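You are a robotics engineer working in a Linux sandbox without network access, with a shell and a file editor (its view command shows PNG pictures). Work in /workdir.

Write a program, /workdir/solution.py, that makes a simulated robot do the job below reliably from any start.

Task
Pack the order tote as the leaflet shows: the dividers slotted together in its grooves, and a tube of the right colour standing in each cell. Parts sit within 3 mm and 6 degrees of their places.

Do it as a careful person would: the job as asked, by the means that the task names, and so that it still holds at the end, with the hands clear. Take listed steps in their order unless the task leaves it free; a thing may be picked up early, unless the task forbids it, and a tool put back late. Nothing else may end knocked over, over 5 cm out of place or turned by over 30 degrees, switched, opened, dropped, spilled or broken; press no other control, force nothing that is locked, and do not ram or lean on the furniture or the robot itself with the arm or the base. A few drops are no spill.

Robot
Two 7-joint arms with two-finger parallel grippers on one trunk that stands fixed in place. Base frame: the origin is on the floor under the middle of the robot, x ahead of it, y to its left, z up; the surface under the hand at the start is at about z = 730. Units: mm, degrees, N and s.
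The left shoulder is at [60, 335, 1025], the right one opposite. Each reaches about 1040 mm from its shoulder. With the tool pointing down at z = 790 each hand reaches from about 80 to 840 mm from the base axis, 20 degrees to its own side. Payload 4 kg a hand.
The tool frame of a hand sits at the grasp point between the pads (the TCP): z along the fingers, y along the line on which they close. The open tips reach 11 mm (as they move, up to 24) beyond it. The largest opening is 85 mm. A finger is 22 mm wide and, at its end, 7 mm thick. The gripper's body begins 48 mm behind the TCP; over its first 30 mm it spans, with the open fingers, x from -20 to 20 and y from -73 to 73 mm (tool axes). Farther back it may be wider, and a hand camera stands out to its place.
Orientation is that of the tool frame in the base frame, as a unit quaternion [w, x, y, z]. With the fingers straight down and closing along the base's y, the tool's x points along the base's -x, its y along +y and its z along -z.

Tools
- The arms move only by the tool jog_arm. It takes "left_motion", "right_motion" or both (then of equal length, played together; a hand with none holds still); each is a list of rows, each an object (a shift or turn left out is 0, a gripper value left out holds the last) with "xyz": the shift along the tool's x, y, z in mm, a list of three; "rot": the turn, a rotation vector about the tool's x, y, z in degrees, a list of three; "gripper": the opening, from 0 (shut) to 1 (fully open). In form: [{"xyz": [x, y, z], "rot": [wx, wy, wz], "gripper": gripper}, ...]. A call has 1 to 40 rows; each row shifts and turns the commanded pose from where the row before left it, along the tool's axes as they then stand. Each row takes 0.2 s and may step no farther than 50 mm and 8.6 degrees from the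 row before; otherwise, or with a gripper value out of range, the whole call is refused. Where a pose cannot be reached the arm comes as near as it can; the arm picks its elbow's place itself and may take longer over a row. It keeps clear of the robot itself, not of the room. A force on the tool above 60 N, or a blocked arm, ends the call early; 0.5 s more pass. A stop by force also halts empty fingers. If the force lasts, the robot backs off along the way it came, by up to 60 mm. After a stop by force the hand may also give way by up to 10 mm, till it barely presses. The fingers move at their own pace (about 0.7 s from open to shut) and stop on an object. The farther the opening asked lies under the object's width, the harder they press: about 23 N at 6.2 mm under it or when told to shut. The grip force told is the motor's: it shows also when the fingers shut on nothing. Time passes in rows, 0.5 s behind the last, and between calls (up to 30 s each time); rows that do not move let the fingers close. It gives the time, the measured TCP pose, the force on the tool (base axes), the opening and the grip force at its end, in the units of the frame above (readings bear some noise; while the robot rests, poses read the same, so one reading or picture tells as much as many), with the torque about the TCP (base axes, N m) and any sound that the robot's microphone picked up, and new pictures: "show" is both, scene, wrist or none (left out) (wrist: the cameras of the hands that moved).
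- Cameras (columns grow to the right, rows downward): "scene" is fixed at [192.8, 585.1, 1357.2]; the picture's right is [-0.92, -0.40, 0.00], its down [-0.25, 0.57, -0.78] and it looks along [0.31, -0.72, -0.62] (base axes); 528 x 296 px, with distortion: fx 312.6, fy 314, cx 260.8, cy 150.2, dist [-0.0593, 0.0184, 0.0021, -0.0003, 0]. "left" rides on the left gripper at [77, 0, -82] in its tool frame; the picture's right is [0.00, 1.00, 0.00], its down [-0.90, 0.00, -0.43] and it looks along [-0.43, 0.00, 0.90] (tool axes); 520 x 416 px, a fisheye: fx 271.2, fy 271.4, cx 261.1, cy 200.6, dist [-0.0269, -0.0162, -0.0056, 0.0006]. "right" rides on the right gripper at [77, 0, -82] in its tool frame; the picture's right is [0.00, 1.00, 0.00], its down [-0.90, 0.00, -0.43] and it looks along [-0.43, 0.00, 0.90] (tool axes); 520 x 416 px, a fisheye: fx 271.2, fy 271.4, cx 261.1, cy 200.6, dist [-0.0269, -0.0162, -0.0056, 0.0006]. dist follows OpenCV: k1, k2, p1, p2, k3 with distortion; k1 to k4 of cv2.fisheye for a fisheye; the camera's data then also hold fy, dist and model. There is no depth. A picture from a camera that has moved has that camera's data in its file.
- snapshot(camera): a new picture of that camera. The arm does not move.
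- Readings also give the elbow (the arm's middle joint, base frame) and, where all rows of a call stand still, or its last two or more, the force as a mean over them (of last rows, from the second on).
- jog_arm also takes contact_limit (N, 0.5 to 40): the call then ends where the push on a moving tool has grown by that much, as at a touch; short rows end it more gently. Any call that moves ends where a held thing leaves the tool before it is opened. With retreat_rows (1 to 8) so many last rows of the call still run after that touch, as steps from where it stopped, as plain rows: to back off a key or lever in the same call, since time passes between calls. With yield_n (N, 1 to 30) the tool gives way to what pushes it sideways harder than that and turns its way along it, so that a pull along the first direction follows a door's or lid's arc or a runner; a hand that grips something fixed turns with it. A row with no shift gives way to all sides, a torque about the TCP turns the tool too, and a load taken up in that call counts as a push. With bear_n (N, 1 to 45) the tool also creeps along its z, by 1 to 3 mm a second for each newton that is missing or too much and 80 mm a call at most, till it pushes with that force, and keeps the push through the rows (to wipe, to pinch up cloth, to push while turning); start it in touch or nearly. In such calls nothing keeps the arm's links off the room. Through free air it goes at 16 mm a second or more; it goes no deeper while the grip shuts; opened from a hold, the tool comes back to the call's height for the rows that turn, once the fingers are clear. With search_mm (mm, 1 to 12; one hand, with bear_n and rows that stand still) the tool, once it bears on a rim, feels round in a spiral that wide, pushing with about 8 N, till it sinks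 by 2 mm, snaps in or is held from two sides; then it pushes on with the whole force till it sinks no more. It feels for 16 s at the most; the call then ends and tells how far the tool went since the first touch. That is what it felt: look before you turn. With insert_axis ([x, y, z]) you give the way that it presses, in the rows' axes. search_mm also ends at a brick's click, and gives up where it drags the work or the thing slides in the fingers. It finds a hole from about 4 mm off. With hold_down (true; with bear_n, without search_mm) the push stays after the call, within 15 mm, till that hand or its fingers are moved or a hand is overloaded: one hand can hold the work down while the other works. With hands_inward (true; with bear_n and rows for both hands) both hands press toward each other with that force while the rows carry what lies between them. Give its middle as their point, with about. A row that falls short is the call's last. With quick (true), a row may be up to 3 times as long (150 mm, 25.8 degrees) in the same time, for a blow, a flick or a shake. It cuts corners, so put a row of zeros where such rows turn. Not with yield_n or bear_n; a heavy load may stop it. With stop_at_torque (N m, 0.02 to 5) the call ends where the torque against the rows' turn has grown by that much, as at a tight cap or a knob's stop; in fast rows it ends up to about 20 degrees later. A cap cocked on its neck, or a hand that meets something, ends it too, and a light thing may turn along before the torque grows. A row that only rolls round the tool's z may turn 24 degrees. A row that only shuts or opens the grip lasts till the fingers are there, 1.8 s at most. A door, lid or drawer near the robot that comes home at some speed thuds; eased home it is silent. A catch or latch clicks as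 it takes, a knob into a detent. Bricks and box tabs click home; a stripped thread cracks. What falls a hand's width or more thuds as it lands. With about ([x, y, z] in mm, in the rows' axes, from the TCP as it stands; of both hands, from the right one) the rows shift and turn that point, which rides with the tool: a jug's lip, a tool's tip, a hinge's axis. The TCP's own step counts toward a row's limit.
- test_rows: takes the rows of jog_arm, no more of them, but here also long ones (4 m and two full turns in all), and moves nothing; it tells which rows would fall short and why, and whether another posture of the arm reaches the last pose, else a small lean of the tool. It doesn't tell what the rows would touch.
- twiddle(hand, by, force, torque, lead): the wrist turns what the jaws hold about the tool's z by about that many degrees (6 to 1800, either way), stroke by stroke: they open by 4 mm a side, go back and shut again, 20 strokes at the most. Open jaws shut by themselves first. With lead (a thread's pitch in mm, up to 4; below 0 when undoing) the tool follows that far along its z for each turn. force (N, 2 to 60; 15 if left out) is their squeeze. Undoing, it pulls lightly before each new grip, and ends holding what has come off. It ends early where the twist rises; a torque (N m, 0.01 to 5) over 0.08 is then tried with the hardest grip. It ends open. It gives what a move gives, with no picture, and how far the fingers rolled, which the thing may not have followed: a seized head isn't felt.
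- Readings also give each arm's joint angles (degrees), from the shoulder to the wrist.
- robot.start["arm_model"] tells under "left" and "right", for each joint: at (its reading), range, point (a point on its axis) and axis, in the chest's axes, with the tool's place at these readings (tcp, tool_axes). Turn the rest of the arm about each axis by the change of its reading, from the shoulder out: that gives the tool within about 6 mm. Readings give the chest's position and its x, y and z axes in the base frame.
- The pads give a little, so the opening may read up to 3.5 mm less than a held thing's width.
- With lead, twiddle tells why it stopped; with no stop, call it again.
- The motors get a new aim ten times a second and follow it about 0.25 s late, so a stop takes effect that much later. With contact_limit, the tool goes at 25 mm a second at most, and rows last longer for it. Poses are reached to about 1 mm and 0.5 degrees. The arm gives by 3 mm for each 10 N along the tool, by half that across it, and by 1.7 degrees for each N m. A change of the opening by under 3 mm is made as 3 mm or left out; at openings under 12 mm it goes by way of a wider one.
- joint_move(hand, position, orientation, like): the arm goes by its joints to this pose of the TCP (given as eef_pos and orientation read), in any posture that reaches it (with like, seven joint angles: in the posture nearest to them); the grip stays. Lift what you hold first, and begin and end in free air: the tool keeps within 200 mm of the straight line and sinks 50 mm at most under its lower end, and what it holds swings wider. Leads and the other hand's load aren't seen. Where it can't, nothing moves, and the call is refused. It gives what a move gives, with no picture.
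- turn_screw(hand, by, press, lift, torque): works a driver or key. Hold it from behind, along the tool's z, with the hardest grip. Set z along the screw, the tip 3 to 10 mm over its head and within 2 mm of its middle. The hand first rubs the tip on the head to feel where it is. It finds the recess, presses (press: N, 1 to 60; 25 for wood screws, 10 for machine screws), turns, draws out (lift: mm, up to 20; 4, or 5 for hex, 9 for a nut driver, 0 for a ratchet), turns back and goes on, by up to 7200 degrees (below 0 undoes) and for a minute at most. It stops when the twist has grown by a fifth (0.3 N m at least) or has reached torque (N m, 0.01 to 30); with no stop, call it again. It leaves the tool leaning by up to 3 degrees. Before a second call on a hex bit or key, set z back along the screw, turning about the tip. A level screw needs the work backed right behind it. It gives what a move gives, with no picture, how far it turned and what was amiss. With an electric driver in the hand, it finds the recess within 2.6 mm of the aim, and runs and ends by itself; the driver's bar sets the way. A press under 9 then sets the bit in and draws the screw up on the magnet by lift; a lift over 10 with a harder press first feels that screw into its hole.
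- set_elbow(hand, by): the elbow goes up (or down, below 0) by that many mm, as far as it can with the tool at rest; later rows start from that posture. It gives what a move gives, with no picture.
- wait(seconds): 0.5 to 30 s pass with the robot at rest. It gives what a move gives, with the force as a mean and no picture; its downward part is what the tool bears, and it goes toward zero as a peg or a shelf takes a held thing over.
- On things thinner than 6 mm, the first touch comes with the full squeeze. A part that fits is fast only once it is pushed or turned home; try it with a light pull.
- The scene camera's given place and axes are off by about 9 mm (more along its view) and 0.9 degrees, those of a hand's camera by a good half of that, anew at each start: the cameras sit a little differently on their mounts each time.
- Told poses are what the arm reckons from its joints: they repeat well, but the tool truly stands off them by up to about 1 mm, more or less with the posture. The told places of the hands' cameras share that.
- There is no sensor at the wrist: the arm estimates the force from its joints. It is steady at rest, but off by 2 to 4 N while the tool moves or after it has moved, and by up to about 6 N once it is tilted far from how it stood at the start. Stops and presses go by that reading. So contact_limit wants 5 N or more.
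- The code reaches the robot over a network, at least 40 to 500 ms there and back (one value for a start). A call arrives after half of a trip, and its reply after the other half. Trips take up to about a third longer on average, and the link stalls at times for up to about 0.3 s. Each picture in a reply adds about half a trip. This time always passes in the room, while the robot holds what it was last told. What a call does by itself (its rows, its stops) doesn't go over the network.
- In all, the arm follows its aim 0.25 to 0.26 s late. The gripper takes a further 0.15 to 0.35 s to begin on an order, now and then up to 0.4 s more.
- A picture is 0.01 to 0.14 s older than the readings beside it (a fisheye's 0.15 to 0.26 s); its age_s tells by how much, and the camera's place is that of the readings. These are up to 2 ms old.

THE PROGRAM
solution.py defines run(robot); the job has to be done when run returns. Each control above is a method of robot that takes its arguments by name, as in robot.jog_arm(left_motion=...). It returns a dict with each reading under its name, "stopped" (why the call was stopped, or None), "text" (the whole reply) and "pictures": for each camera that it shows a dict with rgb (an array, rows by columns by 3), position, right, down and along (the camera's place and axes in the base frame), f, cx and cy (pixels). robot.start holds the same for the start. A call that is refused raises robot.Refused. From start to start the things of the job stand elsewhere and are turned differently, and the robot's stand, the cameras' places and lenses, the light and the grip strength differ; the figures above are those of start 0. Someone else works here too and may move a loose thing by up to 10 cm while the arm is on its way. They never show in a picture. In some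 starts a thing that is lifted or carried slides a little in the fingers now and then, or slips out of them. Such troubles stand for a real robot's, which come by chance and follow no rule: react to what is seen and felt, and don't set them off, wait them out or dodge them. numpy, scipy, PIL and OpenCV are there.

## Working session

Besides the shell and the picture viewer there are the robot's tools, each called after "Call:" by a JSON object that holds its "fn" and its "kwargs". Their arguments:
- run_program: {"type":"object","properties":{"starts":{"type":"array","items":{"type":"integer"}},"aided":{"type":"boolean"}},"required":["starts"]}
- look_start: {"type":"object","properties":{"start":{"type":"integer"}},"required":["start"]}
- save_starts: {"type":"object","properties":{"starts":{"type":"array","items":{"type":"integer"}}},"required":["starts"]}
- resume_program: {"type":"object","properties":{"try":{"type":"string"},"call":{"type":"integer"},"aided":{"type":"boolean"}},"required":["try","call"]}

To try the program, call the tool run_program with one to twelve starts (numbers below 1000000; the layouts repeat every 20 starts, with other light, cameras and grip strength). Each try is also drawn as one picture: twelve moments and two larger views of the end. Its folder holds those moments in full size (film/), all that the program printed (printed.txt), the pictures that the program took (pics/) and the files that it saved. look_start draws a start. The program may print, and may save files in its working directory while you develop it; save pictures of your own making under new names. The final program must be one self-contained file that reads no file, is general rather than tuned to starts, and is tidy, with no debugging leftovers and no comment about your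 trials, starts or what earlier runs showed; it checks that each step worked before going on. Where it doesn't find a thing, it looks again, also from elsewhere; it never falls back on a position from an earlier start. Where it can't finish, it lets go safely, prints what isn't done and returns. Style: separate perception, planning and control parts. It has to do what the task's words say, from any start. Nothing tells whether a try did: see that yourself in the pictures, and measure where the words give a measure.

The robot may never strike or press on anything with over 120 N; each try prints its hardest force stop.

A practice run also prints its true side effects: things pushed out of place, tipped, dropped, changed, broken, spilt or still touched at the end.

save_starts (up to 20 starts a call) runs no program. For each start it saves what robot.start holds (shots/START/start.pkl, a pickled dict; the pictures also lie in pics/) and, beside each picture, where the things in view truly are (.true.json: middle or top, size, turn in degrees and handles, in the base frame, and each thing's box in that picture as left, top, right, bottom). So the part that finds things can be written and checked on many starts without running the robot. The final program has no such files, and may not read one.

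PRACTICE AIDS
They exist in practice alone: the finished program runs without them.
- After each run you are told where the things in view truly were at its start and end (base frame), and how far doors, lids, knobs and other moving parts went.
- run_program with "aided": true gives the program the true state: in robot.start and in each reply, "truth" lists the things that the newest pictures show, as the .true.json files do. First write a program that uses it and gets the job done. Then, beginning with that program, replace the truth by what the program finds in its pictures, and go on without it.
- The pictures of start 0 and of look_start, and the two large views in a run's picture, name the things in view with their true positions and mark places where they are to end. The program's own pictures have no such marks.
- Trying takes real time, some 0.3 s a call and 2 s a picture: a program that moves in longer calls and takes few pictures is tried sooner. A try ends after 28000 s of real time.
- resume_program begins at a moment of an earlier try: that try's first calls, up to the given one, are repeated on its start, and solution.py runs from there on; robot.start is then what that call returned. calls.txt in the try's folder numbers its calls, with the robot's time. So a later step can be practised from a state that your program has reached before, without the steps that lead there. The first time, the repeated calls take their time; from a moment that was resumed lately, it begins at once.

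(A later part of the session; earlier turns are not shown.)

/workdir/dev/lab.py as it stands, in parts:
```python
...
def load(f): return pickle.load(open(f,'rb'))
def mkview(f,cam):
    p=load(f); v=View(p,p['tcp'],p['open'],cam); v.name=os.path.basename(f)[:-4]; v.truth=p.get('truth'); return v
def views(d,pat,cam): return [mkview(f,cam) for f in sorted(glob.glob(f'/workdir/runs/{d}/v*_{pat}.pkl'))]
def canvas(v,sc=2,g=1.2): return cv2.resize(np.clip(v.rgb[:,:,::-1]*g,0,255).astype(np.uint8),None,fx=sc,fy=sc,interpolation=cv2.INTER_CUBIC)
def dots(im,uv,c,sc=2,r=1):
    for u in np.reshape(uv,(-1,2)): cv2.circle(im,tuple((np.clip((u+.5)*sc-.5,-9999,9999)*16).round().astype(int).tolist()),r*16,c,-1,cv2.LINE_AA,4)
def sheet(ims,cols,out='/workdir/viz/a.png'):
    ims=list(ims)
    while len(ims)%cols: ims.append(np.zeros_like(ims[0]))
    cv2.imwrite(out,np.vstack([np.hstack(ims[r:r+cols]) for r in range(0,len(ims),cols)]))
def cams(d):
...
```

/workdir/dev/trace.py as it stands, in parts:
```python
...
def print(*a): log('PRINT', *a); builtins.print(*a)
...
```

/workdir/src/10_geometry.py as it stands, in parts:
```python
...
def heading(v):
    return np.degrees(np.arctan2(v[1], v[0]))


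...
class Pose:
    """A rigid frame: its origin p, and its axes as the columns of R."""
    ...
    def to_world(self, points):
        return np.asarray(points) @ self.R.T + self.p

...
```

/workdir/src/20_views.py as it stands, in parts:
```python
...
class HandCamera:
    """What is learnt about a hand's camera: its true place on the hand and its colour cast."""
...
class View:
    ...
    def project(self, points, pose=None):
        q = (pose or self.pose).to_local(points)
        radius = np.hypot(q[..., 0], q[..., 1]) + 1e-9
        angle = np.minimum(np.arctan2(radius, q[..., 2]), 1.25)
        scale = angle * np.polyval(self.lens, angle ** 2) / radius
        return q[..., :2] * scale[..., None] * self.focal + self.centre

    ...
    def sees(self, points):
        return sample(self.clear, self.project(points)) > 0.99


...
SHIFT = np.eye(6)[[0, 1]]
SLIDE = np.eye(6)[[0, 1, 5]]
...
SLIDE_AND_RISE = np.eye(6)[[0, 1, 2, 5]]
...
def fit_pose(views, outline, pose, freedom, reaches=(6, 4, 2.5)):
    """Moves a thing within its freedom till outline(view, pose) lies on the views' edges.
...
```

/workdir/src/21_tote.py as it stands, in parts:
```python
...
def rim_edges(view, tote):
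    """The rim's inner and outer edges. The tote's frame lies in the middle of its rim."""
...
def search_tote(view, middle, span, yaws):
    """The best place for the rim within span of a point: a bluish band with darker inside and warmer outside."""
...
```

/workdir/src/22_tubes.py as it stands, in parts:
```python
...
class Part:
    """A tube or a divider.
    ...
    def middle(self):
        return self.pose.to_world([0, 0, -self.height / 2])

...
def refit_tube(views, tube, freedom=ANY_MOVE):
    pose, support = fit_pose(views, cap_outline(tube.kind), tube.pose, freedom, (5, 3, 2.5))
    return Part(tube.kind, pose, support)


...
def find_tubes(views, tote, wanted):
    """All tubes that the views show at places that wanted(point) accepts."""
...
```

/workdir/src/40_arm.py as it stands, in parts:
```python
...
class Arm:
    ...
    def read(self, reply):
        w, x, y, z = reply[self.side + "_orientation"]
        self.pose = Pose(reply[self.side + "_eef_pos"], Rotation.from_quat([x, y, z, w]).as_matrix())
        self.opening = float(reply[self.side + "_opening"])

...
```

View /workdir/viz/a.png

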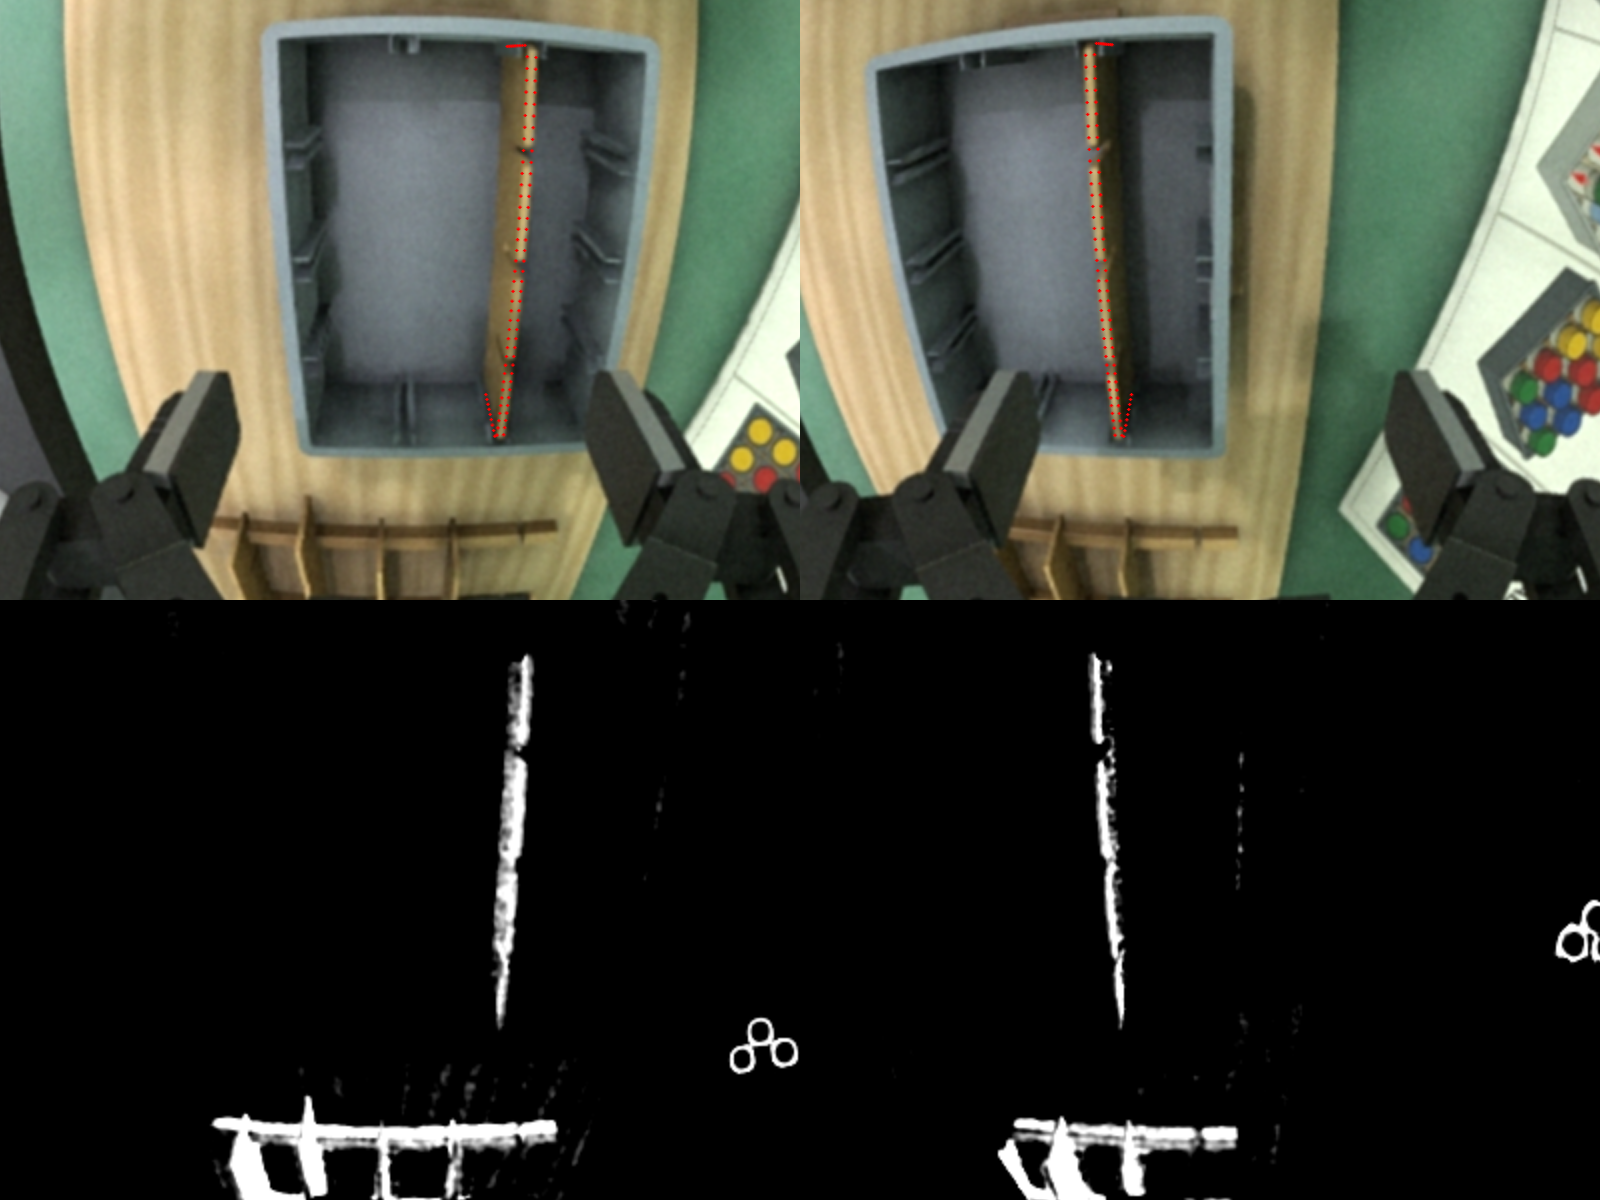

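```bash
cd /workdir && cat src/22_tubes.py
```

```text
# ----------------------------------------------------------------------------------------------
# Perception: tubes
# ----------------------------------------------------------------------------------------------

CAP_MIX = {"red": [0.7, -0.8, 0.0], "blue": [-0.5, -0.2, 0.7], "green": [-0.6, 1.0, -0.6], "yellow": [0.0, 0.7, -0.8]}
CAP_AXES = np.array([turn(tilt * level(around)) @ UP
                     for tilt, count in ((0, 1), (22, 6), (45, 10), (68, 14), (90, 20), (115, 12), (145, 8))
                     for around in np.arange(count) * 360 / count])


@dataclass(eq=False)
class Part:
    """A tube or a divider.

    A tube's kind is its colour; its frame lies in the middle of the cap's top, z away from the body.
    A divider's frame lies in the middle of the edge that belongs on top, x along it, z away from the plate.
    """

    kind: str
    pose: Pose
    merit: float = 1.0

    @property
    def is_tube(self):
        return self.kind in CAP_MIX

    @property
    def height(self):
        return TUBE_LENGTH if self.is_tube else DIVIDER_HEIGHT

    @property
    def middle(self):
        return self.pose.to_world([0, 0, -self.height / 2])

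    @property
    def tilt(self):
        return angle_between(self.pose.R[:, 2], UP)

    @property
    def upright(self):
        return self.tilt < 0.1

    def at(self, pose):
        return Part(self.kind, pose, self.merit)


def name_of(part):
    return part.kind + (" tube" if part.is_tube else " divider")


def frame_along(axis):
    return turn(unit(np.cross(UP, axis) + [1e-9, 0, 0]) * angle_between(UP, axis))


def cap_outline(colour):
    """The outline function of a cap: its silhouette, and where it meets the body."""
    mix = np.array(CAP_MIX[colour])

    def outline(view, pose):
        eye = pose.to_local(view.pose.p)
        facing = np.degrees(np.arccos(min(1.0, CAP_RADIUS / (np.hypot(*eye[:2]) + 1e-9))))
        angles = np.arange(-175.0, 180.0, 10.0)
        out = np.array([level(heading(eye) + angle) for angle in angles])
        near = np.abs(angles) < facing

        def arc(keep, z, toward, mix):
            return Edges(out * CAP_RADIUS + z * UP, np.cross(UP, out), toward + 0 * out, mix + 0 * out).where(keep)

        parts = [arc(~near, 0, -out, mix) if eye[2] > 0 else arc(near, 0, -UP, mix), arc(near, -CAP_LENGTH, UP, mix)]
        if pose.R[2, 2] > 0.8 and np.hypot(*eye[:2]) > 0.3 * eye[2] + CAP_RADIUS:
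            parts.append(arc(near & (np.abs(angles) < 60), 0, -out, BRIGHT))
        if np.hypot(*eye[:2]) > 0.6 * abs(eye[2]):
            for side in (level(heading(eye) - facing), level(heading(eye) + facing)):
                parts.append(Edges.line(side * CAP_RADIUS - 3 * UP, side * CAP_RADIUS - (CAP_LENGTH - 3) * UP,
                                        -side, mix, 3.0))
        return Edges.join(parts)

    return outline


def cap_merit(views, colour, tops, axes):
    """For many places of a cap: how well its outline fits the colour, and in how many views."""
    angles = np.radians(np.arange(-77, 78, 22))[:, None, None]
    merits = []
    for view in views:
        back = unit(view.pose.p - tops)
        across = unit(np.cross(axes, back) + 1e-6 * view.pose.R[:, 0])
        near, upward = np.cos(angles) * np.cross(across, axes), np.cos(angles) * np.cross(back, across)
        across = np.sin(angles) * across
        end_in_sight = np.sign((back * axes).sum(1, keepdims=True))
        edge = tops + np.vstack([CAP_RADIUS * (across - end_in_sight * near),
                                 CAP_RADIUS * (across + near) - CAP_LENGTH * axes])
        out = np.vstack([across + upward, across - upward])
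        inner, outer = view.project(edge - 2.5 * out), view.project(edge + 2.5 * out)
        clear = sample(view.clear, inner) * sample(view.clear, outer)
        step = sample(view.caps[colour], inner) * (1 - 0.7 * sample(view.caps[colour], outer))
        merits.append(np.where(clear.mean(0) > 0.7, (step * clear).sum(0) / (clear.sum(0) + 1e-6), np.nan))
    count = np.isfinite(merits).sum(0)
    spare = np.where(count > 2, np.nan_to_num(merits, nan=1.0).min(0), 0)
    return (np.nansum(merits, 0) - 0.7 * spare) / np.maximum(count - 0.7 * (count > 2), 1), count


def colour_spots(view, colour, least_radius):
    """Middles and radii, in pixels, of the roundish patches of a cap colour."""
    mask = ((view.caps[colour] > 0.5) & (view.clear > 0)).astype(np.uint8)
    depth = cv2.GaussianBlur(cv2.distanceTransform(mask, cv2.DIST_L2, 5), (0, 0), max(1.0, least_radius / 3))
    size = 2 * int(least_radius) + 1
    v, u = np.nonzero((depth >= cv2.dilate(depth, np.ones((size, size), np.uint8))) & (depth > least_radius))
    return np.column_stack([u, v]).astype(float), depth[v, u]


def label_merit(views, pose):
    """How much the stretch beyond a cap looks like a printed label: colourless, and both light and dark."""
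    merits = []
    for view in views:
        facing = heading(pose.to_local(view.pose.p))
        points = pose.to_world([CAP_RADIUS * level(facing + angle) - (CAP_LENGTH + depth) * UP
                                for angle in range(-45, 46, 6) for depth in range(2, 16, 2)])
        colours = sample(view.rgb, view.project(points[view.sees(points)]))
        if len(colours) > 60:
            light = colours @ BRIGHT
            plain = ramp(np.hypot(*chroma(colours)), 0.1, 0.06).mean()
            merits.append(plain * (0.3 + ramp(np.percentile(light, 85) - np.percentile(light, 15), 10, 70)))
    return np.mean(merits) if merits else 0.0


def refit_tube(views, tube, freedom=ANY_MOVE):
    pose, support = fit_pose(views, cap_outline(tube.kind), tube.pose, freedom, (5, 3, 2.5))
    return Part(tube.kind, pose, support)


def rested_tube(views, tube, tote):
    """Refits a tube as standing or lying on a floor if it nearly does so; gives None otherwise."""
    standing = tube.tilt < 8
    heights = floors_at(tote, tube.middle) + (TUBE_LENGTH if standing else TUBE_RADIUS)
    height = heights[np.abs(heights - tube.pose.p[2]).argmin()]
    if abs(height - tube.pose.p[2]) > 3.5 or not (standing or abs(tube.tilt - 90) < 7):
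        return None
    axis = UP if standing else level(heading(tube.pose.R[:, 2]))
    pose = Pose(tube.pose.p, frame_along(axis)).at_height(height)
    return refit_tube(views, tube.at(pose), SHIFT if standing else SLIDE)


def tube_on_ray(views, colour, view, pixel, tote):
    """The tube whose cap shows at a pixel, or None."""
    ray, table = view.rays(pixel), tote.p[2] - RIM_OVER_TABLE

    def best(heights, axes):
        centres = view.pose.p + ray * ((heights - view.pose.p[2]) / ray[2])[:, None]
        centres, axes = np.repeat(centres, len(axes), 0), np.tile(axes, (len(heights), 1))
        places = centres + axes * CAP_LENGTH / 2
        merit, count = cap_merit(views, colour, places, axes)
        k = np.argmax(merit * (count >= min(2, len(views))) * ((places - TUBE_LENGTH * axes)[:, 2] > table - 8))
        return Part(colour, Pose(places[k], frame_along(axes[k])), merit[k])

    floors = floors_at(tote, view.on_plane(pixel, tote.p + 15 * UP))
    guess = best(floors + TUBE_LENGTH - CAP_LENGTH / 2, UP[None])
    tube = rested_tube(views, guess, tote) if guess.merit > 0.4 else None
    if len(views) > 1 and not (tube and tube.merit > 0.85):
        guess = best(np.arange(table + 10, table + 140, 4.0), CAP_AXES)
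        if guess.merit > 0.45:
            free = refit_tube(views, guess)
            flipped = refit_tube(views, free.at(free.pose @ Pose(-CAP_LENGTH * UP, turn([180, 0, 0]))))
            free = max(free, flipped, key=lambda way: way.merit + 0.3 * label_merit(views, way.pose)
                       - (way.pose.to_world(-TUBE_LENGTH * UP)[2] < table - 8))
            free = rested_tube(views, free, tote) or Part(colour, free.pose, free.merit - 0.08)
            tube = free if tube is None or free.merit > tube.merit else tube
    if tube and tube.merit > 0.5 and cap_merit(views, colour, tube.pose.p[None], tube.pose.R[None, :, 2])[0] > 0.5:
        return tube
    return None


def find_tubes(views, tote, wanted):
    """All tubes that the views show at places that wanted(point) accepts."""
    tubes = []
    for colour in CAP_MIX:
        spots = [(radius, view, pixel) for view in views for pixel, radius in zip(*colour_spots(view, colour, 4))]
        for radius, view, pixel in sorted(spots, key=lambda spot: -spot[0]):
            ray = view.rays(pixel)
            if ray[2] > -0.5 or not any(wanted(view.on_plane(pixel, tote.p + z * UP)) for z in (-43, 17)):
                continue
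            caps = [tube.pose.to_world([0, 0, -CAP_LENGTH / 2]) for tube in tubes if tube.kind == colour]
            if any(np.linalg.norm(np.cross(cap - view.pose.p, ray)) < TUBE_RADIUS + 2 for cap in caps):
                continue
            tube = tube_on_ray(views, colour, view, pixel, tote)
            if tube and wanted(tube.pose.p):
                tubes.append(tube)
    kept = []
    for tube in sorted(tubes, key=lambda tube: -tube.merit):
        if all(np.linalg.norm(tube.pose.p - other.pose.p) > 1.5 * TUBE_RADIUS for other in kept):
            kept.append(tube)
    return kept
```

```bash
cd /workdir && cat > dev/t_a.py <<'E'
exec(open('/workdir/dev/lab.py').read())
d='010_start0'; C=cams(d); T=C['r'].tote
ims=[]
for f,c in zip(sorted(glob.glob(f'runs/{d}/v*find*')),[(470,0),(470,-200),(470,200),(600,-100)]):
    v=mkview(f,HandCamera())
    t,m=search_tote(v,np.array([*c,793.]),200,np.arange(-88,90,4)); t2,s=fit_pose([v],rim_edges,t,SLIDE,(7,5,3,2.5)); print(t.p,heading(t.R[:,0]),m,t2.p,s)
    im=canvas(v,1); dots(im,v.project(t2.to_world(rim_edges(v,t2).points)),(0,0,255),1); ims.append(im)
vs=views(d,'l_inspect',C['l'])
for k in range(3):
    print([ (p.kind,p.middle.round().tolist(),round(p.tilt),round(p.merit,2)) for p in find_tubes(vs[4*k:4*k+4],T,lambda p:True)])
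ims+=[canvas(v,1) for v in vs[:4]+vs[8:12]]
sheet(ims,4)
E
rm -f viz/a.png; python3 dev/t_a.py
```

```text
[444. -64. 793.] 0.0 0.7823654080902316 [443.18 -69.48 793.  ] 0.49107142857142855
[444. -68. 793.] 0.0 0.47258721583636054 [443.24 -70.68 793.  ] 0.47019867549668876
[633.78  76.21 793.  ] 88.0 0.25157297245094695 [638.55  72.32 793.  ] 0.2097560975609756
[448. -70. 793.] 0.0 0.718907461099907 [446.09 -72.91 793.  ] 0.5089285714285714
[('red', [300.0, 91.0, 777.0], 0, np.float64(1.0)), ('blue', [511.0, 90.0, 777.0], 0, np.float64(0.88)), ('green', [300.0, 157.0, 777.0], 0, np.float64(0.88)), ('yellow', [301.0, 223.0, 777.0], 0, np.float64(0.84)), ('blue', [369.0, 88.0, 777.0], 0, np.float64(0.82)), ('yellow', [441.0, 89.0, 777.0], 0, np.float64(0.77)), ('blue', [510.0, 159.0, 777.0], 0, np.float64(0.76)), ('red', [510.0, 224.0, 777.0], 0, np.float64(0.72)), ('red', [370.0, 225.0, 777.0], 0, np.float64(0.67)), ('yellow', [440.0, 223.0, 777.0], 0, np.float64(0.66)), ('green', [369.0, 156.0, 777.0], 0, np.float64(0.65)), ('red', [440.0, 159.0, 777.0], 0, np.float64(0.64))]
[('blue', [371.0, 89.0, 777.0], 0, np.float64(0.93)), ('yellow', [442.0, 90.0, 777.0], 0, np.float64(0.92)), ('green', [300.0, 158.0, 777.0], 0, np.float64(0.89)), ('green', [370.0, 157.0, 777.0], 0, np.float64(0.86)), ('yellow', [302.0, 224.0, 777.0], 0, np.float64(0.79)), ('blue', [512.0, 90.0, 777.0], 0, np.float64(0.76)), ('red', [371.0, 226.0, 777.0], 0, np.float64(0.74)), ('yellow', [441.0, 223.0, 777.0], 0, np.float64(0.72)), ('red', [441.0, 159.0, 777.0], 0, np.float64(0.72)), ('blue', [511.0, 159.0, 777.0], 0, np.float64(0.68)), ('red', [511.0, 224.0, 777.0], 0, np.float64(0.61))]
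[('blue', [369.0, 88.0, 777.0], 0, np.float64(0.75)), ('yellow', [440.0, 89.0, 777.0], 0, np.float64(0.73)), ('blue', [509.0, 159.0, 777.0], 0, np.float64(0.71)), ('red', [299.0, 90.0, 777.0], 0, np.float64(0.68)), ('red', [530.0, 242.0, 791.0], 65, np.float64(0.67)), ('green', [368.0, 156.0, 777.0], 0, np.float64(0.64)), ('red', [439.0, 159.0, 777.0], 0, np.float64(0.63)), ('yellow', [439.0, 223.0, 777.0], 0, np.float64(0.62)), ('red', [369.0, 225.0, 777.0], 0, np.float64(0.59)), ('green', [299.0, 156.0, 777.0], 0, np.float64(0.58)), ('blue', [536.0, 89.0, 815.0], 110, np.float64(0.55)), ('yellow', [300.0, 223.0, 777.0], 0, np.float64(0.51))]
```

View /workdir/viz/a.png

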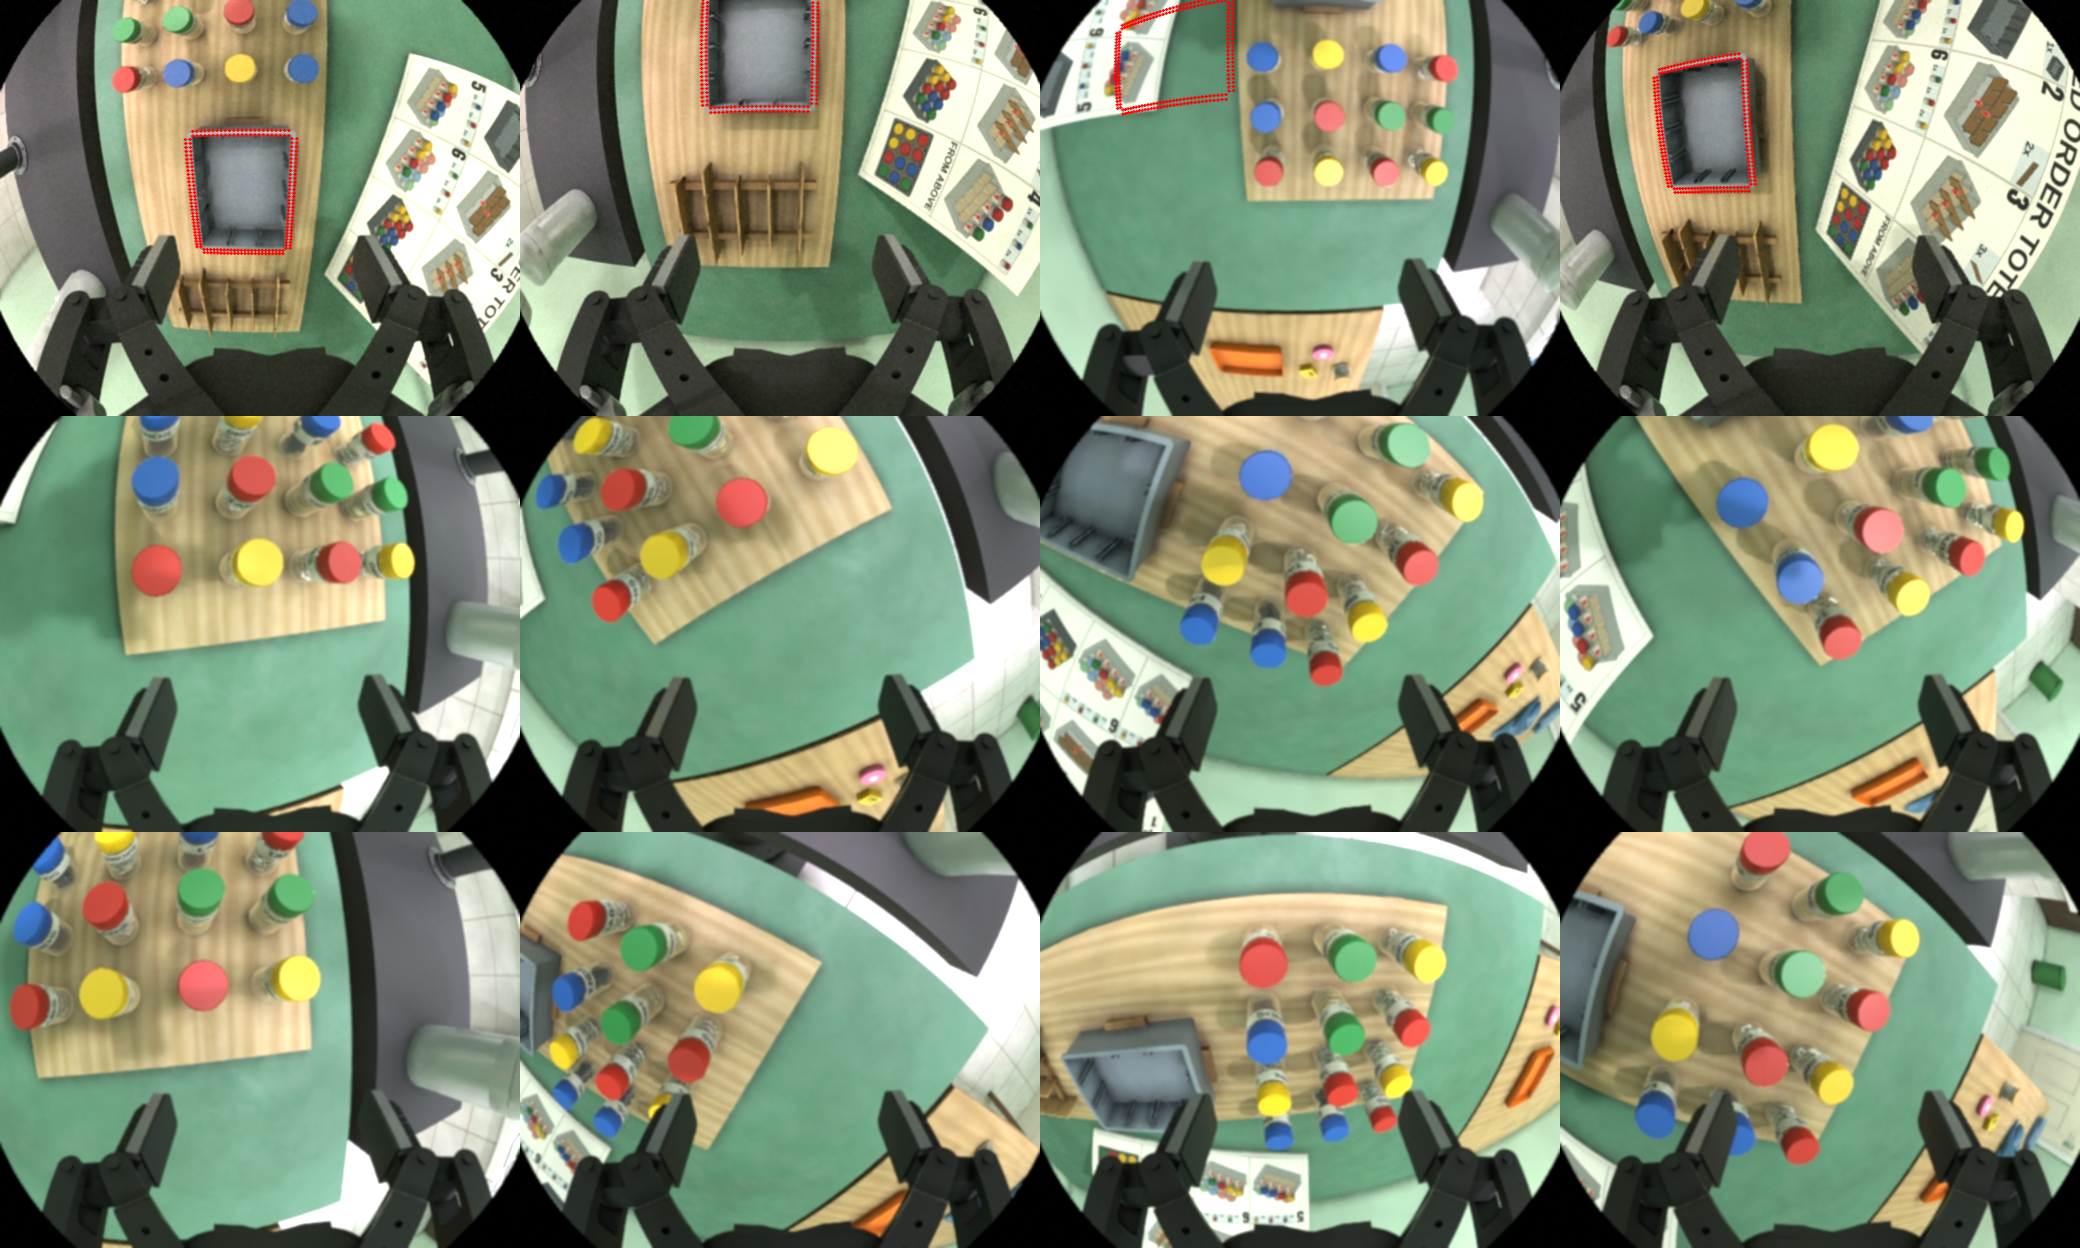

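```bash
cd /workdir && grep -n "def look\|def shot\|snapshot\|STILL\|show=" dev/base.py dev/proto2.py | head -12; cat > dev/t_a.py <<'E'
exec(open('/workdir/dev/lab.py').read())
import json
zs=set()
for f in glob.glob('shots/*/pics/*.true.json')+glob.glob('shots/*/*.true.json'):
    j=json.load(open(f)); j=j if isinstance(j,list) else j.get('things',j)
    for t in j:
        if 'divider' in t['name']: zs.add(t['middle'][2])
print('divider z',zs)
d='010_start0'; C=cams(d); T=C['r'].tote
for side in 'lr':
  vs=views(d,side+'_calibrate',C[side])
  for v in vs:
    t,s=fit_pose([v],rim_edges,C[side].tote,SLIDE_AND_RISE); print(side,v.name,t.p-[440,-75,793],round(heading(t.R[:,0]),2),round(s,2), load(f'runs/{d}/{v.name}.pkl')['age_s'])
vs=views(d,'l_inspect',C['l'])
tr=[('red',510,225),('red',370,226),('blue',369,88),('yellow',442,89),('red',440,159),('blue',512,90),('blue',510,159),('yellow',300,224),('yellow',440,224),('red',299,90)]
for v in vs:
    o=[]
    for k,x,y in tr:
        p=Part(k,Pose([x,y,815]))
        if v.sees(p.pose.p):
            r=refit_tube([v],p,SHIFT); o.append(np.r_[(r.pose.p-p.pose.p)[:2],r.merit])
    print(v.name,np.mean(o,0),np.std(o,0),len(o))
E
python3 dev/t_a.py
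```

```text
dev/base.py:33:        r=s.robot.jog_arm(**{s.side+'_motion':[{'xyz':[0,0,0]}]},show='wrist'); pic=r['pictures'][s.side]; p0=s.p; s.read(r)
dev/proto2.py:13:STILL={'xyz':[0,0,0]}
dev/proto2.py:41:        rows=s.rows(s.cp,s.cR,p,R,step)+[dict(STILL)]*stillTraceback (most recent call last):
  File "/workdir/dev/t_a.py", line 7, in <module>
    if 'divider' in t['name']: zs.add(t['middle'][2])
                                      ~^^^^^^^^^^
KeyError: 'middle'
```

```bash
cd /workdir && sed -i "s/if 'divider' in t\['name'\]: zs.add(t\['middle'\]\[2\])/if 'divider' in t['name']: zs.add(str({k:(v[2] if k in ('middle','top','center','centre','pos') else 0) for k,v in t.items()}))/" dev/t_a.py && python3 dev/t_a.py; grep -n "still" dev/proto2.py | head
```

```text
divider z {"{'name': 0, 'centre': 763.0, 'size': 0, 'yaw': 0, 'tilt': 0, 'foot_top_z': 0, 'box': 0}", "{'name': 0, 'centre': 763.0, 'size': 0, 'yaw': 0, 'tilt': 0, 'foot_top_z': 0}"}
l v010_l_calibrate [-0.08 -0.54 -1.76] -0.1 0.98 0.18
l v011_l_calibrate [ 0.4  -0.55 -1.59] -0.13 1.0 0.183
l v012_l_calibrate [-0.22 -0.67 -1.89] -0.15 1.0 0.177
l v013_l_calibrate [-0.   -0.3  -1.74] -0.12 0.98 0.182
l v014_l_calibrate [ 0.02 -0.22 -1.32] -0.04 0.96 0.178
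l v015_l_calibrate [ 0.1  -0.76 -2.19] -0.09 1.0 0.16
l v016_l_calibrate [-0.1  -0.87 -1.59] -0.05 1.0 0.192
r v018_r_calibrate [ 0.18 -0.22 -0.04] -0.04 0.99 0.256
r v019_r_calibrate [-0.14 -0.14  0.04] -0.05 0.98 0.248
r v020_r_calibrate [-0.    0.17  0.69] -0.03 0.99 0.232
r v021_r_calibrate [ 0.05 -0.17  0.52] 0.07 1.0 0.228
r v022_r_calibrate [ 0.21 -0.13  0.31] 0.03 1.0 0.234
r v023_r_calibrate [ 0.21 -0.21  0.62] 0.08 1.0 0.253
r v024_r_calibrate [ 0.16 -0.29  0.04] -0.06 1.0 0.238
v032_l_inspect [ 1.06 -0.05  0.98] [0.5  0.45 0.03] 7
v033_l_inspect [-0.17 -0.25  0.99] [0.44 0.45 0.02] 6
v034_l_inspect [-1.02 -0.87  1.  ] [0.66 0.66 0.01] 9
v035_l_inspect [ 0.53 -1.05  0.98] [0.68 0.64 0.04] 8
v036_l_inspect [2.25 0.12 1.  ] [0.79 0.56 0.01] 9
v037_l_inspect [0.56 0.8  0.99] [0.43 0.48 0.01] 9
v038_l_inspect [ 0.23 -1.12  0.98] [0.43 0.55 0.03] 6
v039_l_inspect [ 1.65 -0.88  0.99] [0.41 0.67 0.02] 5
v040_l_inspect [-0.1 -0.1  1. ] [0.65 0.48 0.01] 6
v041_l_inspect [-0.48 -0.01  0.99] [0.35 0.31 0.02] 8
v042_l_inspect [-2.65 -1.52  1.  ] [0.8  0.71 0.01] 9
v043_l_inspect [-0.79 -1.35  0.98] [0.84 0.81 0.02] 9
39:    def go(s,p,R=None,step=45,grip=None,name=None,tag='',still=1,**k):
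41:        rows=s.rows(s.cp,s.cR,p,R,step)+[dict(STILL)]*still
```

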